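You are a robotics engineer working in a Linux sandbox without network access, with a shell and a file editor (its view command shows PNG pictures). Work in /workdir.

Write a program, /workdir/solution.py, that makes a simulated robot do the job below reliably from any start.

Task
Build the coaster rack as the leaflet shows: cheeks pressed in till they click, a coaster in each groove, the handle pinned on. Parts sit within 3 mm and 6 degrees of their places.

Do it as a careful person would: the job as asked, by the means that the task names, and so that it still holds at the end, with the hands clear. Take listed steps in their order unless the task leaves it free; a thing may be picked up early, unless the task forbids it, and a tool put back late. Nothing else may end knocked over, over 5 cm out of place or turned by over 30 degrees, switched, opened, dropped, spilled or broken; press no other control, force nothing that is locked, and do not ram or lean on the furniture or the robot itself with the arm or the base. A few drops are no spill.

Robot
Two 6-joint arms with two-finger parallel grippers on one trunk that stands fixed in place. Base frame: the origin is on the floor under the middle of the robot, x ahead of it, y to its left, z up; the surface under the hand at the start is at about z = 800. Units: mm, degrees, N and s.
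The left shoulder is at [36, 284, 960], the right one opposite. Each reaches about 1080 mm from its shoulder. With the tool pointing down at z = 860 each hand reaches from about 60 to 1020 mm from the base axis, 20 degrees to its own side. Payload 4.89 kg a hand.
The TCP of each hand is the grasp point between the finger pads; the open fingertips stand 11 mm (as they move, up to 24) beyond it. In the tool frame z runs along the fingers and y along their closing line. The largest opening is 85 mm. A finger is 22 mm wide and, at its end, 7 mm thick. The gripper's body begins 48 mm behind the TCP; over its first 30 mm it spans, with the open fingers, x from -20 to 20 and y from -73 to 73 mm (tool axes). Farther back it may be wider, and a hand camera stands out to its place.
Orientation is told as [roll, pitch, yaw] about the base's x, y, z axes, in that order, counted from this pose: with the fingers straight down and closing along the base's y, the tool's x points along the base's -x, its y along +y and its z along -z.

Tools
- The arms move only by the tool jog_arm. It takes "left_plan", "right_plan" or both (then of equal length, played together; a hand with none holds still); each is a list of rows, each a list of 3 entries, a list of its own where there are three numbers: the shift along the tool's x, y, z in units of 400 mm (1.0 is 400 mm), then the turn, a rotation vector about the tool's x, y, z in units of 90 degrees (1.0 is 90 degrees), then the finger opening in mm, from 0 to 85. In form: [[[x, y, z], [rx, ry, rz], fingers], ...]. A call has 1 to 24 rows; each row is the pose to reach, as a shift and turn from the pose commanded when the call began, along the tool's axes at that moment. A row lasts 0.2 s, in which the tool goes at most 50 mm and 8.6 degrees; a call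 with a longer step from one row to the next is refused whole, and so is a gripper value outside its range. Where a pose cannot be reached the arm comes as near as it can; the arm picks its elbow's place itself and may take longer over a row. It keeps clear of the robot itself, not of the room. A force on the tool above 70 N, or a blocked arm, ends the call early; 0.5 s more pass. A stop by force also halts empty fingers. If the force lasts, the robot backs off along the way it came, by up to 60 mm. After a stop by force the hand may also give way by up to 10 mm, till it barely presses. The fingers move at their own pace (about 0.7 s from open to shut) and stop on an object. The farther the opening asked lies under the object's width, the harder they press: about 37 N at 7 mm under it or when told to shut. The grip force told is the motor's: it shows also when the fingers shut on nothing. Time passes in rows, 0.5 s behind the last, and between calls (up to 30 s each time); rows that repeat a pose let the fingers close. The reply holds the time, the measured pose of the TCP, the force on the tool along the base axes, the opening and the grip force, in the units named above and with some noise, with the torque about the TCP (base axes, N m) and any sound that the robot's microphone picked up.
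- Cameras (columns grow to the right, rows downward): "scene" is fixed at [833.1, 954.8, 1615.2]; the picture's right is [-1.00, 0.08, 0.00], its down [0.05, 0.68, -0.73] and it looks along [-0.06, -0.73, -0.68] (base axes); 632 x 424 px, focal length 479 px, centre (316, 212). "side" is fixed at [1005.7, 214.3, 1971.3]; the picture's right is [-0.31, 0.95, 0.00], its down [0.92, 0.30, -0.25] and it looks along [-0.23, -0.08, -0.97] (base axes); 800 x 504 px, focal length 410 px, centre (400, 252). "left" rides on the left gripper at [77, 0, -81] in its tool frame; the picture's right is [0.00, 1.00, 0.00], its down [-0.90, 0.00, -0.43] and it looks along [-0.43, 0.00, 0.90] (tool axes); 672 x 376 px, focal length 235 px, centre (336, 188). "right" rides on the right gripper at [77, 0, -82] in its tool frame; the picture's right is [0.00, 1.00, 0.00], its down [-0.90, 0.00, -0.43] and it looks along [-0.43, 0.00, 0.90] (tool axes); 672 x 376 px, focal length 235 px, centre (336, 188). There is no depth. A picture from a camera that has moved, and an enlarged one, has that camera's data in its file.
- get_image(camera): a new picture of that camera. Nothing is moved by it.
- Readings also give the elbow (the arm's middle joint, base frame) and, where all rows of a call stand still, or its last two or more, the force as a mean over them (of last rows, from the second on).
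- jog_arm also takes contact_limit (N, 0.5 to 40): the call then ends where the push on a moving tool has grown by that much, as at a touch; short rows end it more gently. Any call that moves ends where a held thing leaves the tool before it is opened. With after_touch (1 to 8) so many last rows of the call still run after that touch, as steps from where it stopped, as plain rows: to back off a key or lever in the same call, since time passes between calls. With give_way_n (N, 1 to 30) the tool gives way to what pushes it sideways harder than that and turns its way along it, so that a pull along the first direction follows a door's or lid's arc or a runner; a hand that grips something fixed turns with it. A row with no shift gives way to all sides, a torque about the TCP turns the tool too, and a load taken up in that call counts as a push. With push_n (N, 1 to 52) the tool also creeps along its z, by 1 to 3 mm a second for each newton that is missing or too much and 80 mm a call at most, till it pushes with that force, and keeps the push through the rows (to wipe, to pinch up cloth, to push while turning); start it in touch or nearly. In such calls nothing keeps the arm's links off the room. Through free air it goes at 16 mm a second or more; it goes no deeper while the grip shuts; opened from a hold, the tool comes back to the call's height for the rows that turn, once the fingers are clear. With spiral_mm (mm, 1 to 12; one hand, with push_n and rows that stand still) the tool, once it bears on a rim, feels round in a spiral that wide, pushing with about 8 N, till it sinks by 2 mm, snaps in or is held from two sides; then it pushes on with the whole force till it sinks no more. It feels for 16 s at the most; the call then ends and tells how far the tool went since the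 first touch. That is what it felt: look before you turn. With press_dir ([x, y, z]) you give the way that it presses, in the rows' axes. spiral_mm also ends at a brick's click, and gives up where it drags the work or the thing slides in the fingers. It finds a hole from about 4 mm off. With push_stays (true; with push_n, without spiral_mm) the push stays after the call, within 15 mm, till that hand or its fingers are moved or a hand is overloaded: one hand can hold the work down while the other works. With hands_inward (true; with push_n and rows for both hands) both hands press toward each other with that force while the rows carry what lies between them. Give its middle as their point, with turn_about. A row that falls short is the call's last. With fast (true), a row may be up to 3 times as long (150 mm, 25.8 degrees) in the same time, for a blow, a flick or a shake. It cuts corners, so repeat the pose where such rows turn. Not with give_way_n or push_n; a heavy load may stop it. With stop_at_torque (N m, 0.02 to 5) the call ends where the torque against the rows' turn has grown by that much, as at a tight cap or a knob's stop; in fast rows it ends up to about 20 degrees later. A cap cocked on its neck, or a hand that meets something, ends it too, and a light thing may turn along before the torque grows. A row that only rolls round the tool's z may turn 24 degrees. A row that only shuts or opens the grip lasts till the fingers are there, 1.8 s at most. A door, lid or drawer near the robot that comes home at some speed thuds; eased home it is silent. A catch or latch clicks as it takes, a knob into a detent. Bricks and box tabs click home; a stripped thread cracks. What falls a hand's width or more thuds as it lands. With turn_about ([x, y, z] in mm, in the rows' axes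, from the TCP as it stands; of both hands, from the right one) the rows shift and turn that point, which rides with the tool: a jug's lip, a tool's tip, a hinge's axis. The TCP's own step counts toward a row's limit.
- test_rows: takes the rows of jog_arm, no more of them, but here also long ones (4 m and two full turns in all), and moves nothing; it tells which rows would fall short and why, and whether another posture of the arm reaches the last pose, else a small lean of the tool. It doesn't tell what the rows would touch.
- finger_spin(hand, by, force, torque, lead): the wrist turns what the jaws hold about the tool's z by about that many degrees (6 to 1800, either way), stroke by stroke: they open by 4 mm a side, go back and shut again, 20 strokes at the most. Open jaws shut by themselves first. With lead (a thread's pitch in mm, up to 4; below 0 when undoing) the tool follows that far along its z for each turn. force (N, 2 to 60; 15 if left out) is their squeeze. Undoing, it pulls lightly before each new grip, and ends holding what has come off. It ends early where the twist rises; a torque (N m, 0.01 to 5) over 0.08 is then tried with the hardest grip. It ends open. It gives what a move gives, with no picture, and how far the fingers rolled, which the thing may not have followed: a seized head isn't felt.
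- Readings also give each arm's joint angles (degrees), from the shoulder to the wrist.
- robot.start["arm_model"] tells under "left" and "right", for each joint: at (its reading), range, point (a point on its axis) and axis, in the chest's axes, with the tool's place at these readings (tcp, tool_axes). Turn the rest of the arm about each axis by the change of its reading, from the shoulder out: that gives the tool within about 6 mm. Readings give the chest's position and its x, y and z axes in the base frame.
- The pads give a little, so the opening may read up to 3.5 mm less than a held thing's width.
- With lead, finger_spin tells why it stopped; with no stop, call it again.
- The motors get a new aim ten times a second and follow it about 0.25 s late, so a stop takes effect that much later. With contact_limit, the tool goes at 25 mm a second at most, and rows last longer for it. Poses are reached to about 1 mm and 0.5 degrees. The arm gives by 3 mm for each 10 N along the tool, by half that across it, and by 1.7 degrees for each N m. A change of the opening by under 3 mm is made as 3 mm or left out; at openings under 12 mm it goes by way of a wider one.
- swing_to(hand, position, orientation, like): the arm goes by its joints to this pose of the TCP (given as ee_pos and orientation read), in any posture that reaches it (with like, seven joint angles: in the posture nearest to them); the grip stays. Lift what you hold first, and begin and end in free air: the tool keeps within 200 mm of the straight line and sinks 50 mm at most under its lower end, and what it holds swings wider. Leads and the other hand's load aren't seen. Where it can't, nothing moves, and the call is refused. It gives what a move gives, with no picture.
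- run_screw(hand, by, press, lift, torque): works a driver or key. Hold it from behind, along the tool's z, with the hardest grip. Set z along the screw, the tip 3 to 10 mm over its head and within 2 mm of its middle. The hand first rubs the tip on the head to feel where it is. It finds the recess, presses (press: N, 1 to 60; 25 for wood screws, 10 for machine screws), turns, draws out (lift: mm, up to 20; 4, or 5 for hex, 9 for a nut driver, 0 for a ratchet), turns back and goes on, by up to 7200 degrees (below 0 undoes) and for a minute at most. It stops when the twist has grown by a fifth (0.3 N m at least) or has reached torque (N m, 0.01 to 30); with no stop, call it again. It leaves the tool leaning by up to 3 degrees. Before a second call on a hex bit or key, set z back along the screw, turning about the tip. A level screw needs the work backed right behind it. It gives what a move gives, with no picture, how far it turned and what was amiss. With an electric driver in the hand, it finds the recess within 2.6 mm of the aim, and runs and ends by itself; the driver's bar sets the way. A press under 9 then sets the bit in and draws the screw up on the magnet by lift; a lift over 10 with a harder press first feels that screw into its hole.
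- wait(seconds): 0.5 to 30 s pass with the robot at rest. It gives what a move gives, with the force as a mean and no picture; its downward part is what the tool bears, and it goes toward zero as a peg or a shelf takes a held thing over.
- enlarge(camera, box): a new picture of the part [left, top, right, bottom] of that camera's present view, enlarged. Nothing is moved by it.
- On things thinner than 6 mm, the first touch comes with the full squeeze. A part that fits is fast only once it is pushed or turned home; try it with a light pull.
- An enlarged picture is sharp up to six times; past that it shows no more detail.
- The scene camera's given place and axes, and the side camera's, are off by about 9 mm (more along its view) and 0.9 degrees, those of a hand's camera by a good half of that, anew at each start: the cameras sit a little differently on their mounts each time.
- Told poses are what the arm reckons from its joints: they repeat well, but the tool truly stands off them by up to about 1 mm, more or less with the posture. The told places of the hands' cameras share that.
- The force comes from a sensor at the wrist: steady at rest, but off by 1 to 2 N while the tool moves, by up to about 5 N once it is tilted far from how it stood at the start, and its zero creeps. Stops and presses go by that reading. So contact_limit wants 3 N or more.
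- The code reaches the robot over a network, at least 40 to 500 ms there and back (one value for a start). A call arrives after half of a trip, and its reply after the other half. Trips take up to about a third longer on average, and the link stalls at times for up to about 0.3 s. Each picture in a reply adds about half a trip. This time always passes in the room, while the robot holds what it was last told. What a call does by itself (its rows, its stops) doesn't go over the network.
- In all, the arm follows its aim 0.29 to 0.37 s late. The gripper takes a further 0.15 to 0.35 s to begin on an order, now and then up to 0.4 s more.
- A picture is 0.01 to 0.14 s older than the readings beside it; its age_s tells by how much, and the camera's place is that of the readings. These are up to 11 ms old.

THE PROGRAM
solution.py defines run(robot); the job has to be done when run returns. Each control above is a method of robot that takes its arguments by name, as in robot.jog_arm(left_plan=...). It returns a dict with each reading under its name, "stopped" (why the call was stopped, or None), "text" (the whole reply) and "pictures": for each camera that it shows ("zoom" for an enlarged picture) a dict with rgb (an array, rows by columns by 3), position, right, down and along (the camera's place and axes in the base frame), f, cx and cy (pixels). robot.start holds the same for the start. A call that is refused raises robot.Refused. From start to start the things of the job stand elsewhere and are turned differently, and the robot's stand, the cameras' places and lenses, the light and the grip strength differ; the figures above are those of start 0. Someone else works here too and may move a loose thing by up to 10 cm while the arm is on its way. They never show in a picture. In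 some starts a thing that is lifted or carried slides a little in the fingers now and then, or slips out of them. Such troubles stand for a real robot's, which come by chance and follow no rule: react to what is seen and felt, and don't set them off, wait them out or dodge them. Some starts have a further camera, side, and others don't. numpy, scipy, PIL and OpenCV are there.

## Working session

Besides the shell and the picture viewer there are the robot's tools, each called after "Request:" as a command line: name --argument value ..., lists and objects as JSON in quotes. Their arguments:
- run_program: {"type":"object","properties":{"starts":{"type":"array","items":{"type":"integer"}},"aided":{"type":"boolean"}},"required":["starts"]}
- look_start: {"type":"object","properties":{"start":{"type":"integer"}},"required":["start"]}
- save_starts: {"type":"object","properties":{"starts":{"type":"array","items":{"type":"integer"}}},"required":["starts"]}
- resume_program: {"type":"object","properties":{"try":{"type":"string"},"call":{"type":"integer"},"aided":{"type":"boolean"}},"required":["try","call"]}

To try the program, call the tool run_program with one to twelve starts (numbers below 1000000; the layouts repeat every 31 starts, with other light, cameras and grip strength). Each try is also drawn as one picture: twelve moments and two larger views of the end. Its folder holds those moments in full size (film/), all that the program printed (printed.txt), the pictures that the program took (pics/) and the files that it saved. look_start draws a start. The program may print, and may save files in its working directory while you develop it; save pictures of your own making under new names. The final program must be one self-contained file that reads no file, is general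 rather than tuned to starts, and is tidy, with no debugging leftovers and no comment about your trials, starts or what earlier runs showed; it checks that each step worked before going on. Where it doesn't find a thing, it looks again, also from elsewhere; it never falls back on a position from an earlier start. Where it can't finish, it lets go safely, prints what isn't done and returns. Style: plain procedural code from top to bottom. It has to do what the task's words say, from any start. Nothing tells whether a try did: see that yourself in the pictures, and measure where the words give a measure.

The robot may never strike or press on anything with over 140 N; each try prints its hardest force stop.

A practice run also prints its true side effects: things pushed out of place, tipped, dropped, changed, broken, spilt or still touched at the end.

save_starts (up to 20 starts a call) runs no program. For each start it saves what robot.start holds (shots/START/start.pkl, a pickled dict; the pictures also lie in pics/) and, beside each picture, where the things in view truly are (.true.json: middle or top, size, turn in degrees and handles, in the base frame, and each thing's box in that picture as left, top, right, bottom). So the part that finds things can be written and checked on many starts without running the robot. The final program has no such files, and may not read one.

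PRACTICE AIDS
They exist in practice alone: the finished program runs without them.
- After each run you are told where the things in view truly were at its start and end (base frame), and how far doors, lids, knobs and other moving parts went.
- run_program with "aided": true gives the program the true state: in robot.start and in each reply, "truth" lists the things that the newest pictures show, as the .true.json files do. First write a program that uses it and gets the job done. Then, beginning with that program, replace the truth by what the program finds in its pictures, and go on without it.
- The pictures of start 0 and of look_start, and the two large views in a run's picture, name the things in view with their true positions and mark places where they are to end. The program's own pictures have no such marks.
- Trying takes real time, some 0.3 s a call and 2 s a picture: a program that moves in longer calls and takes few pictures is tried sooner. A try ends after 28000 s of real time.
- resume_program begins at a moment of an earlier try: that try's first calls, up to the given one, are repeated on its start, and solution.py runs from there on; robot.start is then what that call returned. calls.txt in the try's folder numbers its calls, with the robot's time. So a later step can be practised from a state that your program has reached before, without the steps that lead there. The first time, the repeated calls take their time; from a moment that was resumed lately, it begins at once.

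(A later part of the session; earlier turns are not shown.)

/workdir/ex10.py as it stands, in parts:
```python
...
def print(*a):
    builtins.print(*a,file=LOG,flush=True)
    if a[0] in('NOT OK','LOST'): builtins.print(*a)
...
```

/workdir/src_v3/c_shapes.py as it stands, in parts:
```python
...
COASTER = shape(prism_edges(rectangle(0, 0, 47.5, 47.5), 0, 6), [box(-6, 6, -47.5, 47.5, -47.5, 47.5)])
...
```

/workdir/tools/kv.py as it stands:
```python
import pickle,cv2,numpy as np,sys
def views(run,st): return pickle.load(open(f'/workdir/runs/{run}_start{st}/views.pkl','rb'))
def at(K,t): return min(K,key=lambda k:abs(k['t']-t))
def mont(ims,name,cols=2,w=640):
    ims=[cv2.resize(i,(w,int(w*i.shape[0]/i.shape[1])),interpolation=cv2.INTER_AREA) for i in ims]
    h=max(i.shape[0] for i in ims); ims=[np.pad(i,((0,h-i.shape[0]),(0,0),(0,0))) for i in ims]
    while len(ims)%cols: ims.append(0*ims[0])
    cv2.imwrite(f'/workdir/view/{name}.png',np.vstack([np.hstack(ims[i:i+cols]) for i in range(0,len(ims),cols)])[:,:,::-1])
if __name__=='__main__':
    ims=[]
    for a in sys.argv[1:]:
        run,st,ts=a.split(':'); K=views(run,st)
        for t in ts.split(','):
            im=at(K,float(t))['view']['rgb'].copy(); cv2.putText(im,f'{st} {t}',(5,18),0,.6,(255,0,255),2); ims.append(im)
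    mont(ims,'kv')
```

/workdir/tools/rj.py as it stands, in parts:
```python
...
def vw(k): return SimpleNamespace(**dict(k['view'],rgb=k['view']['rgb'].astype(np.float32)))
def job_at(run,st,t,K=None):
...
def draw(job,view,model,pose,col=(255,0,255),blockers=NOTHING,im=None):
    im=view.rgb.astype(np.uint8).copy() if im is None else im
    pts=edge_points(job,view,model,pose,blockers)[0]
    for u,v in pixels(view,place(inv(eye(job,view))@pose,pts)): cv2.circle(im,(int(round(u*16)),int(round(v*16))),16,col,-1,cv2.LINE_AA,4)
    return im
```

Request:
run_program --starts '[62,70,74,63,64,67,69,72,73,76,65,83]' --aided true

```text
start 62: the program ran to its end; ended at 700 s after 363 calls; force stops 0; side effects: none; picture: runs/027_start62/film.png
truly, at the start (base frame, mm): oiled coaster middle [876.0, 176.0, 859.0], turned -135.0 degrees; oiled coaster middle [851.0, 151.0, 859.0], turned -135.0 degrees; oiled coaster middle [825.0, 125.0, 859.0], turned -135.0 degrees; oiled coaster middle [800.0, 100.0, 859.0], turned -135.0 degrees; tusk pin middle [426.0, -183.0, 813.0], turned -166.0 degrees; tusk pin middle [450.0, -310.0, 807.0], turned 141.0 degrees; rack handle middle [631.0, -222.0, 812.0], turned 56.0 degrees; rack cheek middle [576.0, -124.0, 884.0], turned -135.0 degrees; rack cheek middle [542.0, -158.0, 884.0], turned -135.0 degrees; clamp pad middle [631.0, -326.0, 830.0], slid to -0.0 (shut 0.0, open 30.0); press platen middle [784.0, -349.0, 946.0], slid to -0.0 (shut 0.0, open 70.0); black suction head middle [607.0, -529.0, 885.0], turned -135.0 degrees; cork scrap middle [509.0, -562.0, 879.0], turned -135.0 degrees
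truly, at the end (base frame, mm): oiled coaster middle [676.0, 16.0, 864.0], turned -135.0 degrees; oiled coaster middle [655.0, -5.0, 864.0], turned -135.0 degrees; oiled coaster middle [697.0, 37.0, 864.0], turned -135.0 degrees; oiled coaster middle [634.0, -27.0, 864.0], turned -135.0 degrees; tusk pin middle [605.0, -55.0, 945.0], turned -135.0 degrees; tusk pin middle [725.0, 65.0, 945.0], turned 45.0 degrees; rack handle middle [665.0, 5.0, 935.0], turned 45.0 degrees; rack cheek middle [721.0, 61.0, 890.0], turned -135.0 degrees; rack cheek middle [610.0, -50.0, 890.0], turned -135.0 degrees; rack foot middle [665.0, 6.0, 819.0], turned -135.0 degrees; rack kit board middle [686.0, -14.0, 811.0], turned -135.0 degrees; pine blank middle [933.0, -88.0, 834.0], turned -133.0 degrees; pine blank middle [932.0, -87.0, 822.0], turned -133.0 degrees; pine blank middle [932.0, -88.0, 810.0], turned -135.0 degrees; blue parts box middle [972.0, -46.0, 822.0], turned -135.0 degrees; pine blank middle [1012.0, -4.0, 834.0], turned -134.0 degrees
truly, parts that move: clamp pad slides from 0 (shut) to 30 (open) mm: -0 at the start, -0 to -0 on the way, -0 at the end; press platen slides from 0 (shut) to 70 (open) mm: -0 at the start, -0 to -0 on the way, -0 at the end; fittings drawer slides from 0 (shut) to 340 (open) mm: 0 at the start, 0 to 0 on the way, 0 at the end; transfer pusher slides from 0 (shut) to 122 (open) mm: -0 at the start, -0 to -0 on the way, -0 at the end; packing drawer slides from 0 (shut) to 340 (open) mm: 0 at the start, 0 to 0 on the way, 0 at the end

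start 70: the program ran to its end; ended at 789 s after 377 calls; force stops 0; side effects: none; picture: runs/027_start70/film.png
truly, at the start (base frame, mm): oiled coaster middle [445.0, 694.0, 859.0], turned -90.0 degrees; oiled coaster middle [445.0, 658.0, 859.0], turned -90.0 degrees; oiled coaster middle [445.0, 622.0, 859.0], turned -90.0 degrees; oiled coaster middle [445.0, 586.0, 859.0], turned -90.0 degrees; tusk pin middle [526.0, 217.0, 815.0], turned -172.0 degrees; tusk pin middle [544.0, 153.0, 812.0], turned 34.0 degrees; rack handle middle [551.0, 367.0, 816.0], turned -105.0 degrees; rack cheek middle [445.0, 269.0, 884.0], turned -90.0 degrees; rack cheek middle [445.0, 221.0, 884.0], turned -90.0 degrees; coaster rack leaflet middle [424.0, 956.0, 933.0], turned -90.0 degrees; cork scrap middle [707.0, -88.0, 879.0], turned -90.0 degrees; clamp pad middle [627.0, 166.0, 830.0], slid to -0.0 (shut 0.0, open 30.0); black suction head middle [753.0, 5.0, 885.0], turned -90.0 degrees; cork scrap middle [727.0, -89.0, 879.0], turned -90.0 degrees; short grey plastic strip middle [620.0, -118.0, 808.0], turned -90.0 degrees; grey plastic plate middle [656.0, -120.0, 807.0], turned -90.0 degrees
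truly, at the end (base frame, mm): oiled coaster middle [417.0, 441.0, 864.0], turned -90.0 degrees; oiled coaster middle [417.0, 410.0, 864.0], turned -90.0 degrees; oiled coaster middle [417.0, 471.0, 864.0], turned -89.0 degrees; oiled coaster middle [416.0, 380.0, 864.0], turned -90.0 degrees; tusk pin middle [417.0, 341.0, 945.0], turned -90.0 degrees; tusk pin middle [417.0, 511.0, 945.0], turned 90.0 degrees; rack handle middle [418.0, 426.0, 935.0], turned -90.0 degrees; rack cheek middle [417.0, 505.0, 890.0], turned -90.0 degrees; rack cheek middle [417.0, 347.0, 890.0], turned -90.0 degrees; rack foot middle [417.0, 426.0, 819.0], turned -90.0 degrees; rack kit board middle [445.0, 425.0, 811.0], turned -90.0 degrees; clamp pad middle [627.0, 166.0, 830.0], slid to -0.0 (shut 0.0, open 30.0); press platen middle [751.0, 257.0, 946.0], slid to -0.0 (shut 0.0, open 70.0); fittings drawer middle [457.0, 343.0, 675.0], slid to 0.0 (shut 0.0, open 340.0); pine blank middle [672.0, 547.0, 834.0], turned -88.0 degrees; pine blank middle [671.0, 547.0, 822.0], turned -88.0 degrees
truly, parts that move: clamp pad slides from 0 (shut) to 30 (open) mm: -0 at the start, -0 to -0 on the way, -0 at the end; press platen slides from 0 (shut) to 70 (open) mm: -0 at the start, -0 to -0 on the way, -0 at the end; fittings drawer slides from 0 (shut) to 340 (open) mm: 0 at the start, 0 to 0 on the way, 0 at the end; transfer pusher slides from 0 (shut) to 122 (open) mm: -0 at the start, -0 to -0 on the way, -0 at the end

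start 74: the program ran to its end; ended at 689 s after 393 calls; force stops 0; side effects: none; picture: runs/027_start74/film.png
truly, at the start (base frame, mm): oiled coaster middle [876.0, 176.0, 859.0], turned -135.0 degrees; oiled coaster middle [851.0, 151.0, 859.0], turned -135.0 degrees; oiled coaster middle [825.0, 125.0, 859.0], turned -135.0 degrees; oiled coaster middle [800.0, 100.0, 859.0], turned -135.0 degrees; tusk pin middle [442.0, -140.0, 815.0], turned -79.0 degrees; tusk pin middle [473.0, -302.0, 807.0], turned 76.0 degrees; rack handle middle [730.0, -33.0, 822.0], turned -140.0 degrees; rack cheek middle [576.0, -124.0, 884.0], turned -135.0 degrees; rack cheek middle [542.0, -158.0, 884.0], turned -135.0 degrees; clamp pad middle [631.0, -326.0, 830.0], slid to -0.0 (shut 0.0, open 30.0); rack foot middle [666.0, 6.0, 819.0], turned -135.0 degrees; rack kit board middle [686.0, -14.0, 811.0], turned -135.0 degrees; press platen middle [783.0, -349.0, 946.0], slid to -0.0 (shut 0.0, open 70.0); clear acrylic offcut middle [382.0, -458.0, 755.0], turned -153.0 degrees; black suction head middle [607.0, -529.0, 885.0], turned -135.0 degrees; short grey plastic strip middle [426.0, -522.0, 808.0], turned -135.0 degrees
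truly, at the end (base frame, mm): oiled coaster middle [677.0, 15.0, 864.0], turned -135.0 degrees; oiled coaster middle [656.0, -6.0, 864.0], turned -135.0 degrees; oiled coaster middle [698.0, 36.0, 864.0], turned -135.0 degrees; oiled coaster middle [629.0, -21.0, 864.0], turned -135.0 degrees; tusk pin middle [606.0, -55.0, 945.0], turned -135.0 degrees; tusk pin middle [725.0, 64.0, 945.0], turned 45.0 degrees; rack handle middle [666.0, 5.0, 935.0], turned -135.0 degrees; rack cheek middle [722.0, 61.0, 890.0], turned -135.0 degrees; rack cheek middle [610.0, -51.0, 890.0], turned -135.0 degrees; rack foot middle [666.0, 5.0, 819.0], turned -135.0 degrees; rack kit board middle [686.0, -14.0, 811.0], turned -135.0 degrees; pine blank middle [933.0, -88.0, 834.0], turned -133.0 degrees; pine blank middle [932.0, -88.0, 822.0], turned -133.0 degrees; pine blank middle [932.0, -88.0, 810.0], turned -135.0 degrees; blue parts box middle [972.0, -46.0, 822.0], turned -135.0 degrees; pine blank middle [1012.0, -5.0, 834.0], turned -134.0 degrees
truly, parts that move: clamp pad slides from 0 (shut) to 30 (open) mm: -0 at the start, -0 to -0 on the way, -0 at the end; press platen slides from 0 (shut) to 70 (open) mm: -0 at the start, -0 to -0 on the way, -0 at the end; fittings drawer slides from 0 (shut) to 340 (open) mm: 0 at the start, 0 to 0 on the way, 0 at the end; transfer pusher slides from 0 (shut) to 122 (open) mm: -0 at the start, -0 to -0 on the way, -0 at the end; packing drawer slides from 0 (shut) to 340 (open) mm: 0 at the start, 0 to 0 on the way, 0 at the end

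start 63: the program ran to its end; ended at 654 s after 373 calls; force stops 0; side effects: none; picture: runs/027_start63/film.png
truly, at the start (base frame, mm): oiled coaster middle [947.0, 247.0, 859.0], turned -135.0 degrees; oiled coaster middle [921.0, 222.0, 859.0], turned -135.0 degrees; oiled coaster middle [896.0, 196.0, 859.0], turned -135.0 degrees; oiled coaster middle [870.0, 171.0, 859.0], turned -135.0 degrees; tusk pin middle [674.0, -127.0, 816.0], turned -8.0 degrees; tusk pin middle [524.0, -201.0, 807.0], turned 133.0 degrees; rack handle middle [802.0, 11.0, 822.0], turned -135.0 degrees; rack cheek middle [646.0, -54.0, 884.0], turned -135.0 degrees; rack cheek middle [612.0, -88.0, 884.0], turned -135.0 degrees; clamp pad middle [702.0, -255.0, 830.0], slid to -0.0 (shut 0.0, open 30.0); short grey plastic strip middle [496.0, -451.0, 808.0], turned -135.0 degrees; clear acrylic offcut middle [453.0, -387.0, 755.0], turned -153.0 degrees; cork scrap middle [580.0, -491.0, 879.0], turned -135.0 degrees; rack foot middle [737.0, 77.0, 819.0], turned -135.0 degrees; black suction head middle [677.0, -458.0, 885.0], turned -135.0 degrees; cork scrap middle [593.0, -506.0, 879.0], turned -135.0 degrees
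truly, at the end (base frame, mm): oiled coaster middle [748.0, 88.0, 864.0], turned -135.0 degrees; oiled coaster middle [726.0, 66.0, 864.0], turned -135.0 degrees; oiled coaster middle [768.0, 110.0, 864.0], turned -135.0 degrees; oiled coaster middle [704.0, 47.0, 864.0], turned -135.0 degrees; tusk pin middle [797.0, 137.0, 945.0], turned 45.0 degrees; tusk pin middle [678.0, 18.0, 945.0], turned -135.0 degrees; rack handle middle [737.0, 77.0, 935.0], turned -135.0 degrees; rack cheek middle [793.0, 133.0, 890.0], turned -135.0 degrees; rack cheek middle [681.0, 21.0, 890.0], turned -135.0 degrees; rack foot middle [737.0, 77.0, 819.0], turned -135.0 degrees; rack kit board middle [757.0, 57.0, 811.0], turned -135.0 degrees; clamp pad middle [702.0, -255.0, 830.0], slid to -0.0 (shut 0.0, open 30.0); press platen middle [854.0, -278.0, 946.0], slid to -0.0 (shut 0.0, open 70.0); fittings drawer middle [707.0, -9.0, 675.0], slid to 0.0 (shut 0.0, open 340.0); pine blank middle [1004.0, -17.0, 834.0], turned -133.0 degrees; pine blank middle [1003.0, -17.0, 822.0], turned -133.0 degrees
truly, parts that move: clamp pad slides from 0 (shut) to 30 (open) mm: -0 at the start, -0 to -0 on the way, -0 at the end; press platen slides from 0 (shut) to 70 (open) mm: -0 at the start, -0 to -0 on the way, -0 at the end; fittings drawer slides from 0 (shut) to 340 (open) mm: 0 at the start, 0 to 0 on the way, 0 at the end; transfer pusher slides from 0 (shut) to 122 (open) mm: -0 at the start, -0 to -0 on the way, -0 at the end; packing drawer slides from 0 (shut) to 340 (open) mm: 0 at the start, 0 to 0 on the way, 0 at the end

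start 64: the program ran to its end; ended at 658 s after 354 calls; force stops 0; side effects: none; picture: runs/027_start64/film.png
truly, at the start (base frame, mm): oiled coaster middle [876.0, 106.0, 859.0], turned -135.0 degrees; oiled coaster middle [851.0, 80.0, 859.0], turned -135.0 degrees; oiled coaster middle [825.0, 55.0, 859.0], turned -135.0 degrees; oiled coaster middle [800.0, 29.0, 859.0], turned -135.0 degrees; tusk pin middle [401.0, -240.0, 812.0], turned 12.0 degrees; tusk pin middle [536.0, -318.0, 817.0], turned -111.0 degrees; rack handle middle [607.0, -21.0, 813.0], turned -138.0 degrees; rack cheek middle [576.0, -195.0, 884.0], turned -135.0 degrees; rack cheek middle [542.0, -229.0, 884.0], turned -135.0 degrees; rack foot middle [666.0, -65.0, 819.0], turned -135.0 degrees; rack kit board middle [686.0, -85.0, 811.0], turned -135.0 degrees; clamp pad middle [631.0, -397.0, 830.0], slid to -0.0 (shut 0.0, open 30.0); clear acrylic offcut middle [382.0, -529.0, 755.0], turned -153.0 degrees; short grey plastic strip middle [426.0, -592.0, 808.0], turned -135.0 degrees; cork scrap middle [509.0, -633.0, 879.0], turned -135.0 degrees; black suction head middle [607.0, -600.0, 885.0], turned -135.0 degrees
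truly, at the end (base frame, mm): oiled coaster middle [677.0, -54.0, 864.0], turned -135.0 degrees; oiled coaster middle [656.0, -75.0, 864.0], turned -135.0 degrees; oiled coaster middle [698.0, -32.0, 864.0], turned -135.0 degrees; oiled coaster middle [634.0, -96.0, 864.0], turned -135.0 degrees; tusk pin middle [727.0, -5.0, 945.0], turned 45.0 degrees; tusk pin middle [607.0, -124.0, 945.0], turned -135.0 degrees; rack handle middle [667.0, -64.0, 935.0], turned -135.0 degrees; rack cheek middle [722.0, -9.0, 890.0], turned -135.0 degrees; rack cheek middle [610.0, -120.0, 890.0], turned -135.0 degrees; rack foot middle [666.0, -64.0, 819.0], turned -135.0 degrees; rack kit board middle [686.0, -85.0, 811.0], turned -135.0 degrees; clamp pad middle [631.0, -397.0, 830.0], slid to -0.0 (shut 0.0, open 30.0); press platen middle [784.0, -420.0, 946.0], slid to -0.0 (shut 0.0, open 70.0); fittings drawer middle [636.0, -151.0, 675.0], slid to 0.0 (shut 0.0, open 340.0); pine blank middle [933.0, -159.0, 834.0], turned -133.0 degrees; pine blank middle [932.0, -158.0, 822.0], turned -133.0 degrees
truly, parts that move: clamp pad slides from 0 (shut) to 30 (open) mm: -0 at the start, -0 to -0 on the way, -0 at the end; press platen slides from 0 (shut) to 70 (open) mm: -0 at the start, -0 to -0 on the way, -0 at the end; fittings drawer slides from 0 (shut) to 340 (open) mm: 0 at the start, 0 to 0 on the way, 0 at the end; packing drawer slides from 0 (shut) to 340 (open) mm: 0 at the start, 0 to 0 on the way, 0 at the end

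start 67: the program ran to its end; ended at 684 s after 363 calls; force stops 0; side effects: none; picture: runs/027_start67/film.png
truly, at the start (base frame, mm): oiled coaster middle [445.0, 794.0, 859.0], turned -90.0 degrees; oiled coaster middle [445.0, 758.0, 859.0], turned -90.0 degrees; oiled coaster middle [445.0, 722.0, 859.0], turned -90.0 degrees; oiled coaster middle [445.0, 686.0, 859.0], turned -90.0 degrees; tusk pin middle [380.0, 293.0, 816.0], turned -139.0 degrees; tusk pin middle [451.0, 181.0, 807.0], turned 156.0 degrees; rack handle middle [509.0, 525.0, 822.0], turned -90.0 degrees; rack cheek middle [445.0, 369.0, 884.0], turned -90.0 degrees; rack cheek middle [445.0, 321.0, 884.0], turned -90.0 degrees; rack foot middle [417.0, 525.0, 819.0], turned -90.0 degrees; rack kit board middle [445.0, 525.0, 811.0], turned -90.0 degrees; cork scrap middle [708.0, 12.0, 879.0], turned -90.0 degrees; cork scrap middle [728.0, 11.0, 879.0], turned -90.0 degrees; short grey plastic strip middle [620.0, -18.0, 808.0], turned -90.0 degrees; long grey plastic bar middle [620.0, -81.0, 809.0], turned -90.0 degrees; grey plastic plate middle [656.0, -20.0, 807.0], turned -90.0 degrees
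truly, at the end (base frame, mm): oiled coaster middle [416.0, 539.0, 864.0], turned -90.0 degrees; oiled coaster middle [417.0, 509.0, 864.0], turned -90.0 degrees; oiled coaster middle [416.0, 569.0, 864.0], turned -90.0 degrees; oiled coaster middle [417.0, 479.0, 864.0], turned -90.0 degrees; tusk pin middle [417.0, 439.0, 945.0], turned -90.0 degrees; tusk pin middle [417.0, 608.0, 945.0], turned 90.0 degrees; rack handle middle [417.0, 524.0, 935.0], turned -90.0 degrees; rack cheek middle [417.0, 603.0, 890.0], turned -90.0 degrees; rack cheek middle [417.0, 445.0, 890.0], turned -90.0 degrees; rack foot middle [417.0, 524.0, 819.0], turned -90.0 degrees; rack kit board middle [445.0, 525.0, 811.0], turned -90.0 degrees; pine blank middle [672.0, 647.0, 834.0], turned -88.0 degrees; pine blank middle [671.0, 647.0, 822.0], turned -88.0 degrees; blue parts box middle [670.0, 705.0, 822.0], turned -90.0 degrees; pine blank middle [669.0, 762.0, 834.0], turned -89.0 degrees; pine blank middle [671.0, 764.0, 822.0], turned -91.0 degrees
truly, parts that move: press platen slides from 0 (shut) to 70 (open) mm: -0 at the start, -0 to -0 on the way, -0 at the end; clamp pad slides from 0 (shut) to 30 (open) mm: -0 at the start, -0 to -0 on the way, -0 at the end; fittings drawer slides from 0 (shut) to 340 (open) mm: 0 at the start, 0 to 0 on the way, 0 at the end; packing drawer slides from 0 (shut) to 340 (open) mm: 0 at the start, 0 to 0 on the way, 0 at the end; transfer pusher slides from 0 (shut) to 122 (open) mm: -0 at the start, -0 to -0 on the way, -0 at the end

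start 69: the program ran to its end; ended at 614 s after 348 calls; force stops 0; side effects: none; picture: runs/027_start69/film.png
truly, at the start (base frame, mm): oiled coaster middle [876.0, 105.0, 859.0], turned -135.0 degrees; oiled coaster middle [851.0, 80.0, 859.0], turned -135.0 degrees; oiled coaster middle [825.0, 54.0, 859.0], turned -135.0 degrees; oiled coaster middle [800.0, 29.0, 859.0], turned -135.0 degrees; tusk pin middle [429.0, -241.0, 816.0], turned 117.0 degrees; tusk pin middle [489.0, -413.0, 807.0], turned 121.0 degrees; rack handle middle [741.0, -148.0, 822.0], turned 66.0 degrees; rack cheek middle [576.0, -195.0, 884.0], turned -135.0 degrees; rack cheek middle [542.0, -229.0, 884.0], turned -135.0 degrees; clamp pad middle [631.0, -397.0, 830.0], slid to -0.0 (shut 0.0, open 30.0); press platen middle [783.0, -420.0, 946.0], slid to -0.0 (shut 0.0, open 70.0); rack foot middle [666.0, -65.0, 819.0], turned -135.0 degrees; rack kit board middle [686.0, -85.0, 811.0], turned -135.0 degrees; black suction head middle [607.0, -600.0, 885.0], turned -135.0 degrees; grooved pine coaster middle [711.0, -519.0, 864.0], turned -135.0 degrees; coaster rack leaflet middle [1079.0, 275.0, 933.0], turned -137.0 degrees
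truly, at the end (base frame, mm): oiled coaster middle [677.0, -56.0, 864.0], turned -135.0 degrees; oiled coaster middle [654.0, -76.0, 864.0], turned -135.0 degrees; oiled coaster middle [697.0, -34.0, 864.0], turned -135.0 degrees; oiled coaster middle [634.0, -97.0, 864.0], turned -135.0 degrees; tusk pin middle [605.0, -125.0, 945.0], turned -135.0 degrees; tusk pin middle [725.0, -6.0, 945.0], turned 45.0 degrees; rack handle middle [665.0, -66.0, 935.0], turned 45.0 degrees; rack cheek middle [722.0, -10.0, 890.0], turned -135.0 degrees; rack cheek middle [610.0, -121.0, 890.0], turned -135.0 degrees; rack foot middle [666.0, -66.0, 819.0], turned -135.0 degrees; rack kit board middle [686.0, -85.0, 811.0], turned -135.0 degrees; pine blank middle [933.0, -159.0, 834.0], turned -133.0 degrees; pine blank middle [932.0, -158.0, 822.0], turned -133.0 degrees; blue parts box middle [972.0, -117.0, 822.0], turned -135.0 degrees; pine blank middle [1012.0, -75.0, 834.0], turned -134.0 degrees; pine blank middle [1014.0, -75.0, 822.0], turned -135.0 degrees
truly, parts that move: clamp pad slides from 0 (shut) to 30 (open) mm: -0 at the start, -0 to -0 on the way, -0 at the end; press platen slides from 0 (shut) to 70 (open) mm: -0 at the start, -0 to -0 on the way, -0 at the end; fittings drawer slides from 0 (shut) to 340 (open) mm: 0 at the start, 0 to 0 on the way, 0 at the end; transfer pusher slides from 0 (shut) to 122 (open) mm: -0 at the start, -0 to -0 on the way, -0 at the end; packing drawer slides from 0 (shut) to 340 (open) mm: 0 at the start, 0 to 0 on the way, 0 at the end

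start 72: the program ran to its end; ended at 709 s after 376 calls; force stops 0; side effects: none; picture: runs/027_start72/film.png
truly, at the start (base frame, mm): oiled coaster middle [445.0, 794.0, 859.0], turned -90.0 degrees; oiled coaster middle [445.0, 758.0, 859.0], turned -90.0 degrees; oiled coaster middle [445.0, 722.0, 859.0], turned -90.0 degrees; oiled coaster middle [445.0, 686.0, 859.0], turned -90.0 degrees; tusk pin middle [390.0, 288.0, 816.0], turned 168.0 degrees; tusk pin middle [545.0, 256.0, 812.0], turned 178.0 degrees; rack handle middle [509.0, 525.0, 822.0], turned -90.0 degrees; rack cheek middle [445.0, 369.0, 884.0], turned -90.0 degrees; rack cheek middle [445.0, 321.0, 884.0], turned -90.0 degrees; rack foot middle [417.0, 525.0, 819.0], turned -90.0 degrees; rack kit board middle [445.0, 525.0, 811.0], turned -90.0 degrees; short grey plastic strip middle [620.0, -18.0, 808.0], turned -90.0 degrees; cork scrap middle [708.0, 12.0, 879.0], turned -90.0 degrees; long grey plastic bar middle [620.0, -81.0, 809.0], turned -90.0 degrees; clear acrylic offcut middle [544.0, -4.0, 755.0], turned -108.0 degrees; cork scrap middle [728.0, 11.0, 879.0], turned -90.0 degrees
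truly, at the end (base frame, mm): oiled coaster middle [416.0, 539.0, 864.0], turned -90.0 degrees; oiled coaster middle [416.0, 509.0, 864.0], turned -90.0 degrees; oiled coaster middle [416.0, 570.0, 864.0], turned -90.0 degrees; oiled coaster middle [417.0, 479.0, 864.0], turned -90.0 degrees; tusk pin middle [417.0, 439.0, 945.0], turned -90.0 degrees; tusk pin middle [416.0, 609.0, 945.0], turned 91.0 degrees; rack handle middle [416.0, 524.0, 935.0], turned -90.0 degrees; rack cheek middle [417.0, 603.0, 890.0], turned -90.0 degrees; rack cheek middle [417.0, 445.0, 890.0], turned -90.0 degrees; rack foot middle [417.0, 524.0, 819.0], turned -90.0 degrees; rack kit board middle [445.0, 525.0, 811.0], turned -90.0 degrees; pine blank middle [672.0, 647.0, 834.0], turned -88.0 degrees; pine blank middle [671.0, 647.0, 822.0], turned -88.0 degrees; blue parts box middle [670.0, 705.0, 822.0], turned -90.0 degrees; pine blank middle [669.0, 762.0, 834.0], turned -89.0 degrees; pine blank middle [671.0, 764.0, 822.0], turned -91.0 degrees
truly, parts that move: press platen slides from 0 (shut) to 70 (open) mm: -0 at the start, -0 to -0 on the way, -0 at the end; clamp pad slides from 0 (shut) to 30 (open) mm: -0 at the start, -0 to -0 on the way, -0 at the end; fittings drawer slides from 0 (shut) to 340 (open) mm: 0 at the start, 0 to 0 on the way, 0 at the end; transfer pusher slides from 0 (shut) to 122 (open) mm: -0 at the start, -0 to -0 on the way, -0 at the end; packing drawer slides from 0 (shut) to 340 (open) mm: 0 at the start, 0 to 0 on the way, 0 at the end

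start 73: the program ran to its end; ended at 621 s after 356 calls; force stops 0; side effects: none; picture: runs/027_start73/film.png
truly, at the start (base frame, mm): oiled coaster middle [445.0, 794.0, 859.0], turned -90.0 degrees; oiled coaster middle [445.0, 758.0, 859.0], turned -90.0 degrees; oiled coaster middle [445.0, 722.0, 859.0], turned -90.0 degrees; oiled coaster middle [445.0, 686.0, 859.0], turned -90.0 degrees; tusk pin middle [375.0, 374.0, 816.0], turned -3.0 degrees; tusk pin middle [524.0, 206.0, 811.0], turned 104.0 degrees; rack handle middle [505.0, 570.0, 822.0], turned 86.0 degrees; rack cheek middle [445.0, 369.0, 884.0], turned -90.0 degrees; rack cheek middle [445.0, 321.0, 884.0], turned -90.0 degrees; cork scrap middle [708.0, 12.0, 879.0], turned -90.0 degrees; short grey plastic strip middle [620.0, -18.0, 808.0], turned -90.0 degrees; cork scrap middle [728.0, 11.0, 879.0], turned -90.0 degrees; long grey plastic bar middle [620.0, -81.0, 809.0], turned -90.0 degrees; grey plastic plate middle [656.0, -20.0, 807.0], turned -90.0 degrees; clear acrylic offcut middle [544.0, -4.0, 755.0], turned -108.0 degrees; black suction head middle [753.0, 105.0, 885.0], turned -90.0 degrees
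truly, at the end (base frame, mm): oiled coaster middle [417.0, 539.0, 864.0], turned -90.0 degrees; oiled coaster middle [416.0, 509.0, 864.0], turned -90.0 degrees; oiled coaster middle [417.0, 569.0, 864.0], turned -89.0 degrees; oiled coaster middle [417.0, 479.0, 864.0], turned -90.0 degrees; tusk pin middle [417.0, 439.0, 945.0], turned -90.0 degrees; tusk pin middle [417.0, 608.0, 945.0], turned 90.0 degrees; rack handle middle [417.0, 524.0, 935.0], turned 90.0 degrees; rack cheek middle [417.0, 603.0, 890.0], turned -90.0 degrees; rack cheek middle [417.0, 445.0, 890.0], turned -90.0 degrees; rack foot middle [417.0, 524.0, 819.0], turned -90.0 degrees; rack kit board middle [445.0, 525.0, 811.0], turned -90.0 degrees; pine blank middle [672.0, 647.0, 834.0], turned -88.0 degrees; pine blank middle [671.0, 647.0, 822.0], turned -88.0 degrees; pine blank middle [672.0, 647.0, 810.0], turned -90.0 degrees; blue parts box middle [670.0, 705.0, 822.0], turned -90.0 degrees; pine blank middle [669.0, 762.0, 834.0], turned -89.0 degrees
truly, parts that move: press platen slides from 0 (shut) to 70 (open) mm: -0 at the start, -0 to -0 on the way, -0 at the end; clamp pad slides from 0 (shut) to 30 (open) mm: -0 at the start, -0 to -0 on the way, -0 at the end; fittings drawer slides from 0 (shut) to 340 (open) mm: 0 at the start, 0 to 0 on the way, 0 at the end; transfer pusher slides from 0 (shut) to 122 (open) mm: -0 at the start, -0 to -0 on the way, -0 at the end

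start 76: the program ran to its end; ended at 599 s after 336 calls; force stops 0; side effects: none; picture: runs/027_start76/film.png
truly, at the start (base frame, mm): oiled coaster middle [947.0, 176.0, 859.0], turned -135.0 degrees; oiled coaster middle [921.0, 151.0, 859.0], turned -135.0 degrees; oiled coaster middle [896.0, 125.0, 859.0], turned -135.0 degrees; oiled coaster middle [870.0, 100.0, 859.0], turned -135.0 degrees; tusk pin middle [573.0, -40.0, 811.0], turned -66.0 degrees; tusk pin middle [622.0, -280.0, 815.0], turned -157.0 degrees; rack handle middle [802.0, -59.0, 822.0], turned -135.0 degrees; rack cheek middle [646.0, -124.0, 884.0], turned -135.0 degrees; rack cheek middle [612.0, -158.0, 884.0], turned -135.0 degrees; clamp pad middle [702.0, -326.0, 830.0], slid to -0.0 (shut 0.0, open 30.0); press platen middle [854.0, -349.0, 946.0], slid to -0.0 (shut 0.0, open 70.0); rack foot middle [737.0, 6.0, 819.0], turned -135.0 degrees; black suction head middle [677.0, -529.0, 885.0], turned -135.0 degrees; clear acrylic offcut middle [453.0, -458.0, 755.0], turned -153.0 degrees; short grey plastic strip middle [496.0, -522.0, 808.0], turned -135.0 degrees; grooved pine coaster middle [781.0, -448.0, 864.0], turned -135.0 degrees
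truly, at the end (base frame, mm): oiled coaster middle [746.0, 16.0, 864.0], turned -134.0 degrees; oiled coaster middle [726.0, -5.0, 864.0], turned -135.0 degrees; oiled coaster middle [768.0, 38.0, 864.0], turned -135.0 degrees; oiled coaster middle [704.0, -26.0, 864.0], turned -135.0 degrees; tusk pin middle [795.0, 65.0, 945.0], turned 45.0 degrees; tusk pin middle [676.0, -55.0, 945.0], turned -135.0 degrees; rack handle middle [736.0, 5.0, 935.0], turned -135.0 degrees; rack cheek middle [792.0, 61.0, 890.0], turned -135.0 degrees; rack cheek middle [680.0, -50.0, 890.0], turned -135.0 degrees; rack foot middle [736.0, 6.0, 819.0], turned -135.0 degrees; rack kit board middle [757.0, -14.0, 811.0], turned -135.0 degrees; pine blank middle [1004.0, -88.0, 834.0], turned -133.0 degrees; pine blank middle [1003.0, -88.0, 822.0], turned -133.0 degrees; pine blank middle [1003.0, -88.0, 810.0], turned -135.0 degrees; blue parts box middle [1043.0, -46.0, 822.0], turned -135.0 degrees; pine blank middle [1082.0, -5.0, 834.0], turned -134.0 degrees
truly, parts that move: clamp pad slides from 0 (shut) to 30 (open) mm: -0 at the start, -0 to -0 on the way, -0 at the end; press platen slides from 0 (shut) to 70 (open) mm: -0 at the start, -0 to -0 on the way, -0 at the end; fittings drawer slides from 0 (shut) to 340 (open) mm: 0 at the start, 0 to 0 on the way, 0 at the end; transfer pusher slides from 0 (shut) to 122 (open) mm: -0 at the start, -0 to -0 on the way, -0 at the end; packing drawer slides from 0 (shut) to 340 (open) mm: 0 at the start, 0 to 0 on the way, 0 at the end

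start 65: the program ran to its end; ended at 672 s after 356 calls; force stops 0; side effects: none; picture: runs/027_start65/film.png
truly, at the start (base frame, mm): oiled coaster middle [395.0, 694.0, 859.0], turned -90.0 degrees; oiled coaster middle [395.0, 658.0, 859.0], turned -90.0 degrees; oiled coaster middle [395.0, 622.0, 859.0], turned -90.0 degrees; oiled coaster middle [395.0, 586.0, 859.0], turned -90.0 degrees; tusk pin middle [478.0, 228.0, 815.0], turned -166.0 degrees; tusk pin middle [501.0, 144.0, 807.0], turned 80.0 degrees; rack handle middle [506.0, 628.0, 812.0], turned -84.0 degrees; rack cheek middle [395.0, 269.0, 884.0], turned -90.0 degrees; rack cheek middle [395.0, 221.0, 884.0], turned -90.0 degrees; rack foot middle [367.0, 425.0, 819.0], turned -90.0 degrees; rack kit board middle [395.0, 425.0, 811.0], turned -90.0 degrees; pine blank middle [622.0, 547.0, 834.0], turned -88.0 degrees; pine blank middle [621.0, 547.0, 822.0], turned -88.0 degrees; pine blank middle [622.0, 547.0, 810.0], turned -90.0 degrees; pine blank middle [619.0, 662.0, 834.0], turned -89.0 degrees; blue parts box middle [620.0, 605.0, 822.0], turned -90.0 degrees
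truly, at the end (base frame, mm): oiled coaster middle [368.0, 440.0, 864.0], turned -90.0 degrees; oiled coaster middle [367.0, 411.0, 864.0], turned -90.0 degrees; oiled coaster middle [368.0, 471.0, 864.0], turned -90.0 degrees; oiled coaster middle [367.0, 381.0, 864.0], turned -90.0 degrees; tusk pin middle [367.0, 341.0, 945.0], turned -90.0 degrees; tusk pin middle [367.0, 511.0, 945.0], turned 90.0 degrees; rack handle middle [368.0, 426.0, 935.0], turned -90.0 degrees; rack cheek middle [367.0, 505.0, 890.0], turned -90.0 degrees; rack cheek middle [367.0, 347.0, 890.0], turned -90.0 degrees; rack foot middle [367.0, 426.0, 819.0], turned -90.0 degrees; rack kit board middle [395.0, 425.0, 811.0], turned -90.0 degrees; clamp pad middle [577.0, 166.0, 830.0], slid to -0.0 (shut 0.0, open 30.0); press platen middle [701.0, 257.0, 946.0], slid to -0.0 (shut 0.0, open 70.0); fittings drawer middle [407.0, 343.0, 675.0], slid to 0.0 (shut 0.0, open 340.0); pine blank middle [622.0, 547.0, 834.0], turned -88.0 degrees; pine blank middle [621.0, 547.0, 822.0], turned -88.0 degrees
truly, parts that move: press platen slides from 0 (shut) to 70 (open) mm: -0 at the start, -0 to -0 on the way, -0 at the end; clamp pad slides from 0 (shut) to 30 (open) mm: -0 at the start, -0 to -0 on the way, -0 at the end; fittings drawer slides from 0 (shut) to 340 (open) mm: 0 at the start, 0 to 0 on the way, 0 at the end; transfer pusher slides from 0 (shut) to 122 (open) mm: -0 at the start, -0 to -0 on the way, -0 at the end

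start 83: the program ran to its end; ended at 786 s after 381 calls; force stops 0; side effects: none; picture: runs/027_start83/film.png
truly, at the start (base frame, mm): oiled coaster middle [445.0, 794.0, 859.0], turned -90.0 degrees; oiled coaster middle [445.0, 758.0, 859.0], turned -90.0 degrees; oiled coaster middle [445.0, 722.0, 859.0], turned -90.0 degrees; oiled coaster middle [445.0, 686.0, 859.0], turned -90.0 degrees; tusk pin middle [334.0, 378.0, 811.0], turned 39.0 degrees; tusk pin middle [455.0, 174.0, 807.0], turned -27.0 degrees; rack handle middle [510.0, 322.0, 817.0], turned -89.0 degrees; rack cheek middle [445.0, 369.0, 884.0], turned -90.0 degrees; rack cheek middle [445.0, 321.0, 884.0], turned -90.0 degrees; coaster rack leaflet middle [459.0, 1065.0, 933.0], turned -97.0 degrees; short grey plastic strip middle [620.0, -18.0, 808.0], turned -90.0 degrees; clear acrylic offcut middle [544.0, -4.0, 755.0], turned -108.0 degrees; cork scrap middle [707.0, 13.0, 879.0], turned -90.0 degrees; long grey plastic bar middle [620.0, -81.0, 809.0], turned -90.0 degrees; grey plastic plate middle [656.0, -19.0, 807.0], turned -90.0 degrees; cork scrap middle [727.0, 11.0, 879.0], turned -90.0 degrees
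truly, at the end (base frame, mm): oiled coaster middle [418.0, 540.0, 864.0], turned -90.0 degrees; oiled coaster middle [417.0, 509.0, 864.0], turned -90.0 degrees; oiled coaster middle [417.0, 570.0, 864.0], turned -90.0 degrees; oiled coaster middle [417.0, 479.0, 864.0], turned -90.0 degrees; tusk pin middle [417.0, 439.0, 945.0], turned -90.0 degrees; tusk pin middle [417.0, 609.0, 945.0], turned 90.0 degrees; rack handle middle [417.0, 524.0, 935.0], turned -90.0 degrees; rack cheek middle [417.0, 603.0, 890.0], turned -90.0 degrees; rack cheek middle [417.0, 445.0, 890.0], turned -90.0 degrees; rack foot middle [417.0, 524.0, 819.0], turned -90.0 degrees; rack kit board middle [445.0, 525.0, 811.0], turned -90.0 degrees; pine blank middle [672.0, 647.0, 834.0], turned -88.0 degrees; pine blank middle [671.0, 647.0, 822.0], turned -88.0 degrees; pine blank middle [672.0, 647.0, 810.0], turned -90.0 degrees; blue parts box middle [670.0, 705.0, 822.0], turned -90.0 degrees; pine blank middle [669.0, 762.0, 834.0], turned -89.0 degrees
truly, parts that move: press platen slides from 0 (shut) to 70 (open) mm: -0 at the start, -0 to -0 on the way, -0 at the end; clamp pad slides from 0 (shut) to 30 (open) mm: -0 at the start, -0 to -0 on the way, -0 at the end; fittings drawer slides from 0 (shut) to 340 (open) mm: 0 at the start, 0 to 0 on the way, 0 at the end; transfer pusher slides from 0 (shut) to 122 (open) mm: -0 at the start, -0 to -0 on the way, -0 at the end; packing drawer slides from 0 (shut) to 340 (open) mm: 0 at the start, 0 to 0 on the way, 0 at the end
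```

```bash
cd /workdir; ls runs/027_start74 | head -20; ./L 027 74 | grep -a 'placed\|slid\|fed\|LOST\|SNAG' | cut -c1-150; grep -a ' rack ' runs/027_start74/log.txt | tail -12
```

```text
calls.txt
film
film.png
log.txt
pics
printed.txt
solution.py
start.pkl
views.pkl
 132.3 fed cheek (0, 0) short 1.3 [0.2 0 -1.3 0.1 -0.2 -0.1] [-0.4, -0.2, 0.5]
 141.3 placed cheek [-0.1 -1.1 0.2 -1.2 0 0.1] 0.74 @[-79.1 -29.1 90.2] y0 t1 TRUE d[-0.3 1.9 0.1] y0 t0
 189.3 fed cheek (0, 0) short 1.1 [0.3 -0.4 -1.1 -0.1 0.1 0.3] [-0.8, 0.2, 1.1]
 198.1 placed cheek [-0.5 -1.4 0.2 -1.7 0.4 0.1] 0.71 @[78.5 -29.4 90.2] y0 t2 TRUE d[0.5 2.2 0.1] y0 t0
 266.6 fed coaster (0, 0) short 5.8 [-2.5 -0.2 -5.2 -0.1 -0.1 -0.1] [-0.7, 0.7, 0.8]
 273.5 fed coaster (1.3, 0) short 12.4 [-4 -0.3 -11.8 -0.1 0 0 ] [-0.9, 0.4, 2.1]
 280.8 fed coaster (-1.3, 0) short 5.5 [-2.3 -0.8 -5 0.1 -0.3 0 ] [-1.3, 0.3, 0.8]
 288.6 fed coaster (0, 1.6) short 4.3 [-1.6 0.5 -4 -0.1 -0.5 0.1] [-1.2, -0.3, -0.2]
 288.6 placed coaster [0 4.2 0.2 0.1 -0.1 -0.4] 0.65 @[45 -23.8 64.7] y0 t0 TRUE d[-0.7 -2.8 5.6] y0 t1
 291.6 placed coaster [-0.2 1.1 0.1 -0.1 0.3 -0.2] 0.59 @[44.8 -26.9 64.6] y0 t0 TRUE d[-0.5 -3.9 6.7] y0 t1
 298.2 placed coaster [-0.5 0.9 0.1 0.1 0.2 -0.2] 0.65 @[44.5 -27.1 64.6] y0 t0 TRUE d[-0.1 -7.9 -0.3] y0 t0
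 359.5 fed coaster (0, 0) short 0.4 [-0.7 0.1 -0.2 0.1 -0.2 -0.1] [-0.8, -0.4, 1.1]
 359.5 placed coaster [0.1 0.9 0.2 0.3 -0.4 0 ] 0.84 @[-44.9 -27.1 64.7] y0 t0 TRUE d[-0.6 1.3 0.6] y0 t0
 364.0 placed coaster [0.3 1.1 0 0.2 0 0 ] 0.91 @[-44.7 -26.9 64.5] y0 t0 TRUE d[-0.7 1.1 -0.2] y0 t0
 425.6 fed coaster (0, 0) short 0.0 [-0.4 0.2 0 0.1 0 -0.3] [-0.7, 0.0, 1.3]
 425.6 placed coaster [-0.2 0.8 0 0 -0.2 0.3] 0.9 @[14.8 -27.2 64.5] y0 t0 TRUE d[-0.1 0.7 -0.1] y0 t0
 429.7 placed coaster [-0.1 0.6 -0.1 0 0.1 0.3] 0.93 @[14.9 -27.4 64.4] y0 t0 TRUE d[-0.2 0.9 0 ] y0 t0
 498.9 fed coaster (0, 0) short -0.2 [-0.5 0.3 0.5 -0.2 -0.2 0.2] [-1.3, 0.9, 1.2]
 498.9 placed coaster [-0.3 0.5 0.2 0.3 0.3 0.2] 0.84 @[-15.3 -27.5 64.7] y0 t0 TRUE d[-0.4 0.3 0.6] y0 t0
 503.2 placed coaster [-0.4 0.5 0 0 0 0 ] 0.89 @[-15.4 -27.5 64.5] y0 t0 TRUE d[-1.1 1 -0.2] y0 t0
 548.4 fed handle (0, 0) short 0.1 [-0.2 0 -0.1 -0.4 0.2 0.1] [-0.3, -1.1, 0.1]
 552.0 placed handle [-0.1 0.1 0.1 0 0 0 ] 0.9 @[-0.1 -27.9 135.1] y0 t0 TRUE d[-0.8 1.4 0.2] y0 t0
 600.2 fed pin (0, 0) short -0.9 [0.9 0.5 0 0 -0.2 0.1] [-2.5, -1.3, 0.2]
 604.0 placed pin [0.3 -0.5 -0.1 0 0.2 0 ] 0.87 @[84.2 -27.5 145.2] y180 t0 TRUE d[-1.7 1 0.1] y0 t0
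 682.7 fed pin (0, 0) short -2.0 [1.9 0.1 0.7 0 0 -0.2] [1.7, 1.1, -1.3]
 686.7 placed pin [0.4 0 -0.1 0 0.2 -0.2] 0.85 @[-84.1 -28.1 145.2] y0 t0 TRUE d[0.4 0.9 0.1] y180 t0
 419.3 rack [0.1 0.9 0. ] 0.79
 425.6 rack [ 0.   0.8 -0.2] 0.75
 429.7 rack [0.1 0.6 0.2] 0.84
 492.6 rack [0.5 0.6 0.4] 0.76
 498.9 rack [0.3 1.  0.4] 0.77
 503.2 rack [0.3 1.  0.3] 0.81
 539.6 rack [0.3 0.4 0.1] 0.91
 552.0 rack [ 0.4  0.1 -0. ] 0.84
 591.6 rack [0. 0. 0.] 0
 604.0 rack [-0.1 -0.2 -0.1] 0.78
 674.1 rack [-1.7  0.   0. ] 0.74
 686.7 rack [0.  0.3 0. ] 0.72
```

```bash
cd /workdir; ./L 027 74 | awk '$1>198 && $1<300' | cut -c1-150; cat > t20.py <<'E'
exec(open('tools/rj.py').read())
K=views('027',74)
ims=[]
for t in (261,283,288.6,298.2):
    job=job_at('027',74,t,K); k=job.k; print(k['t'])
    pose=k['tool']@k['grip'] if t<285 else job.parts[2].goals[0]
    ims.append(draw(job,vw(k),COASTER,pose))
mont(ims,'kv')
E
python3 t20.py
```

```text
 198.1 placed cheek [-0.5 -1.4 0.2 -1.7 0.4 0.1] 0.71 @[78.5 -29.4 90.2] y0 t2 TRUE d[0.5 2.2 0.1] y0 t0
 198.1 hemmed? handle 2.9 11.0
 204.9 colours handle [(([-22, 45, -6]), 0.91), (([8, 43, 0]), 0.72)]
 204.9 closely handle @[-17.9 45.2 22.1] y-5 t0 TRUE d[-0.7 -0.2 0.2] y-5 t0 0.87
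 204.9 spot handle (8.3, ([-40, 70, 22, 0, 0, 0]), 0)
 204.9 hemmed? pin 0.0 2.3
 204.9 hemmed? pin 0.9 2.6
 204.9 plan coaster (6.6, ([0 , -45.2, 37.1, -116.4, 116.4, 20.5]), 20, 45.0)
 213.3 hover coaster [-0.1 0.7 -0.1 0 0 0 ] 0.94 @[-161.1 0.7 59.4] y0 t0 TRUE d[-1.1 -0.3 -0.1] y0 t0
 220.6 took coaster 12.0 21.7 [0 0.3 0 0.2 0.1 0 ]
 220.6 way coaster [[-161, 1, 81], [-155, 48, 80], [-111, 80, 86], [-55, 80, 86], [1, 56, 86], [17, 0, 86], [45, -28, 86]]
 225.8 grip coaster [-0.5 0.2 -0.3 0 -0.1 -0.1] 0.89 @[-155.1 20.2 80.6] y0 t0 TRUE d[-0.7 -0.7 -0.2] y0 t0
 228.0 grip coaster [0.2 0.4 -0.9 -0.2 -0.5 -0.3] 0.84 @[-155.5 35.4 81 ] y0 t0 TRUE d[-0.3 -0.3 -0.7] y0 t0
 232.1 grip coaster [-0.5 0.3 -0.7 0.1 -0.1 -0.1] 0.9 @[-147.4 67.9 81.5] y0 t0 TRUE d[-0.6 -1 -0.2] y0 t0
 237.8 grip coaster [0.2 0.3 -0.7 0.2 -0.1 -0.1] 0.87 @[-98.8 79.4 85.7] y0 t0 TRUE d[-1.1 0.2 -0.4] y0 t0
 254.0 grip coaster [-0.5 0.5 -0.6 0.1 -0.1 -0.1] 0.91 @[8.6 12 87.1] y0 t0 TRUE d[-1.1 -0.4 0.2] y0 t0
 256.2 grip coaster [-0.1 0.2 -0.4 0 0 0 ] 0.9 @[20.8 -4 86.6] y0 t0 TRUE d[-0.5 0.2 -0.2] y0 t0
 258.5 grip coaster [-0.4 0.3 -0.2 0.2 0 -0.1] 0.91 @[36.7 -20.2 87.4] y0 t0 TRUE d[-0.9 -0.7 -0.1] y0 t0
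 260.6 grip coaster [0.4 0.4 -1 0 0.1 -0.1] 0.88 @[44.6 -29.1 87.4] y0 t0 TRUE d[-0.9 0.5 0 ] y0 t0
 260.6 grip coaster [-0.4 0.4 -0.3 0 -0.1 -0.1] 0.88 @[44.6 -28.1 87.1] y0 t0 TRUE d[-1 -0.6 0.2] y0 t0
 266.6 stop stopped in row 7 : the force on the tool changed by as much [-0.7, 0.7, 0.8]
 266.6 fed coaster (0, 0) short 5.8 [-2.5 -0.2 -5.2 -0.1 -0.1 -0.1] [-0.7, 0.7, 0.8]
 268.5 grip coaster [-0.1 0 -0.3 0 0 0 ] 0.87 @[45.5 -26.6 86.3] y0 t0 TRUE d[-0.4 -0.6 0 ] y0 t0
 273.5 stop stopped in row 4 : the force on the tool changed by as much [-0.9, 0.4, 2.1]
 273.5 fed coaster (1.3, 0) short 12.4 [-4 -0.3 -11.8 -0.1 0 0 ] [-0.9, 0.4, 2.1]
 275.2 grip coaster [0.1 0.2 -0.3 0 0 0 ] 0.87 @[46.3 -27.5 85.4] y0 t0 TRUE d[-0.6 -0.4 -0.1] y0 t0
 280.8 stop stopped in row 7 : the force on the tool changed by as much [-1.3, 0.3, 0.8]
 280.8 fed coaster (-1.3, 0) short 5.5 [-2.3 -0.8 -5 0.1 -0.3 0 ] [-1.3, 0.3, 0.8]
 282.8 grip coaster [-0.3 0.4 0 0.1 0 0 ] 0.88 @[44.6 -26.2 86.4] y0 t0 TRUE d[-0.3 -0.3 -0.1] y0 t1
 288.6 stop stopped in row 8 : the force on the tool changed by as much [-1.2, -0.3, -0.2]
 288.6 fed coaster (0, 1.6) short 4.3 [-1.6 0.5 -4 -0.1 -0.5 0.1] [-1.2, -0.3, -0.2]
 288.6 placed coaster [0 4.2 0.2 0.1 -0.1 -0.4] 0.65 @[45 -23.8 64.7] y0 t0 TRUE d[-0.7 -2.8 5.6] y0 t1
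 291.6 placed coaster [-0.2 1.1 0.1 -0.1 0.3 -0.2] 0.59 @[44.8 -26.9 64.6] y0 t0 TRUE d[-0.5 -3.9 6.7] y0 t1
 298.2 placed coaster [-0.5 0.9 0.1 0.1 0.2 -0.2] 0.65 @[44.5 -27.1 64.6] y0 t0 TRUE d[-0.1 -7.9 -0.3] y0 t0
 298.2 plan coaster (5.2, ([0 , -45.2, 37.1, -116.4, 116.4, 20.5]), 20, -45.0)
260.6
282.8
288.6
298.2
```

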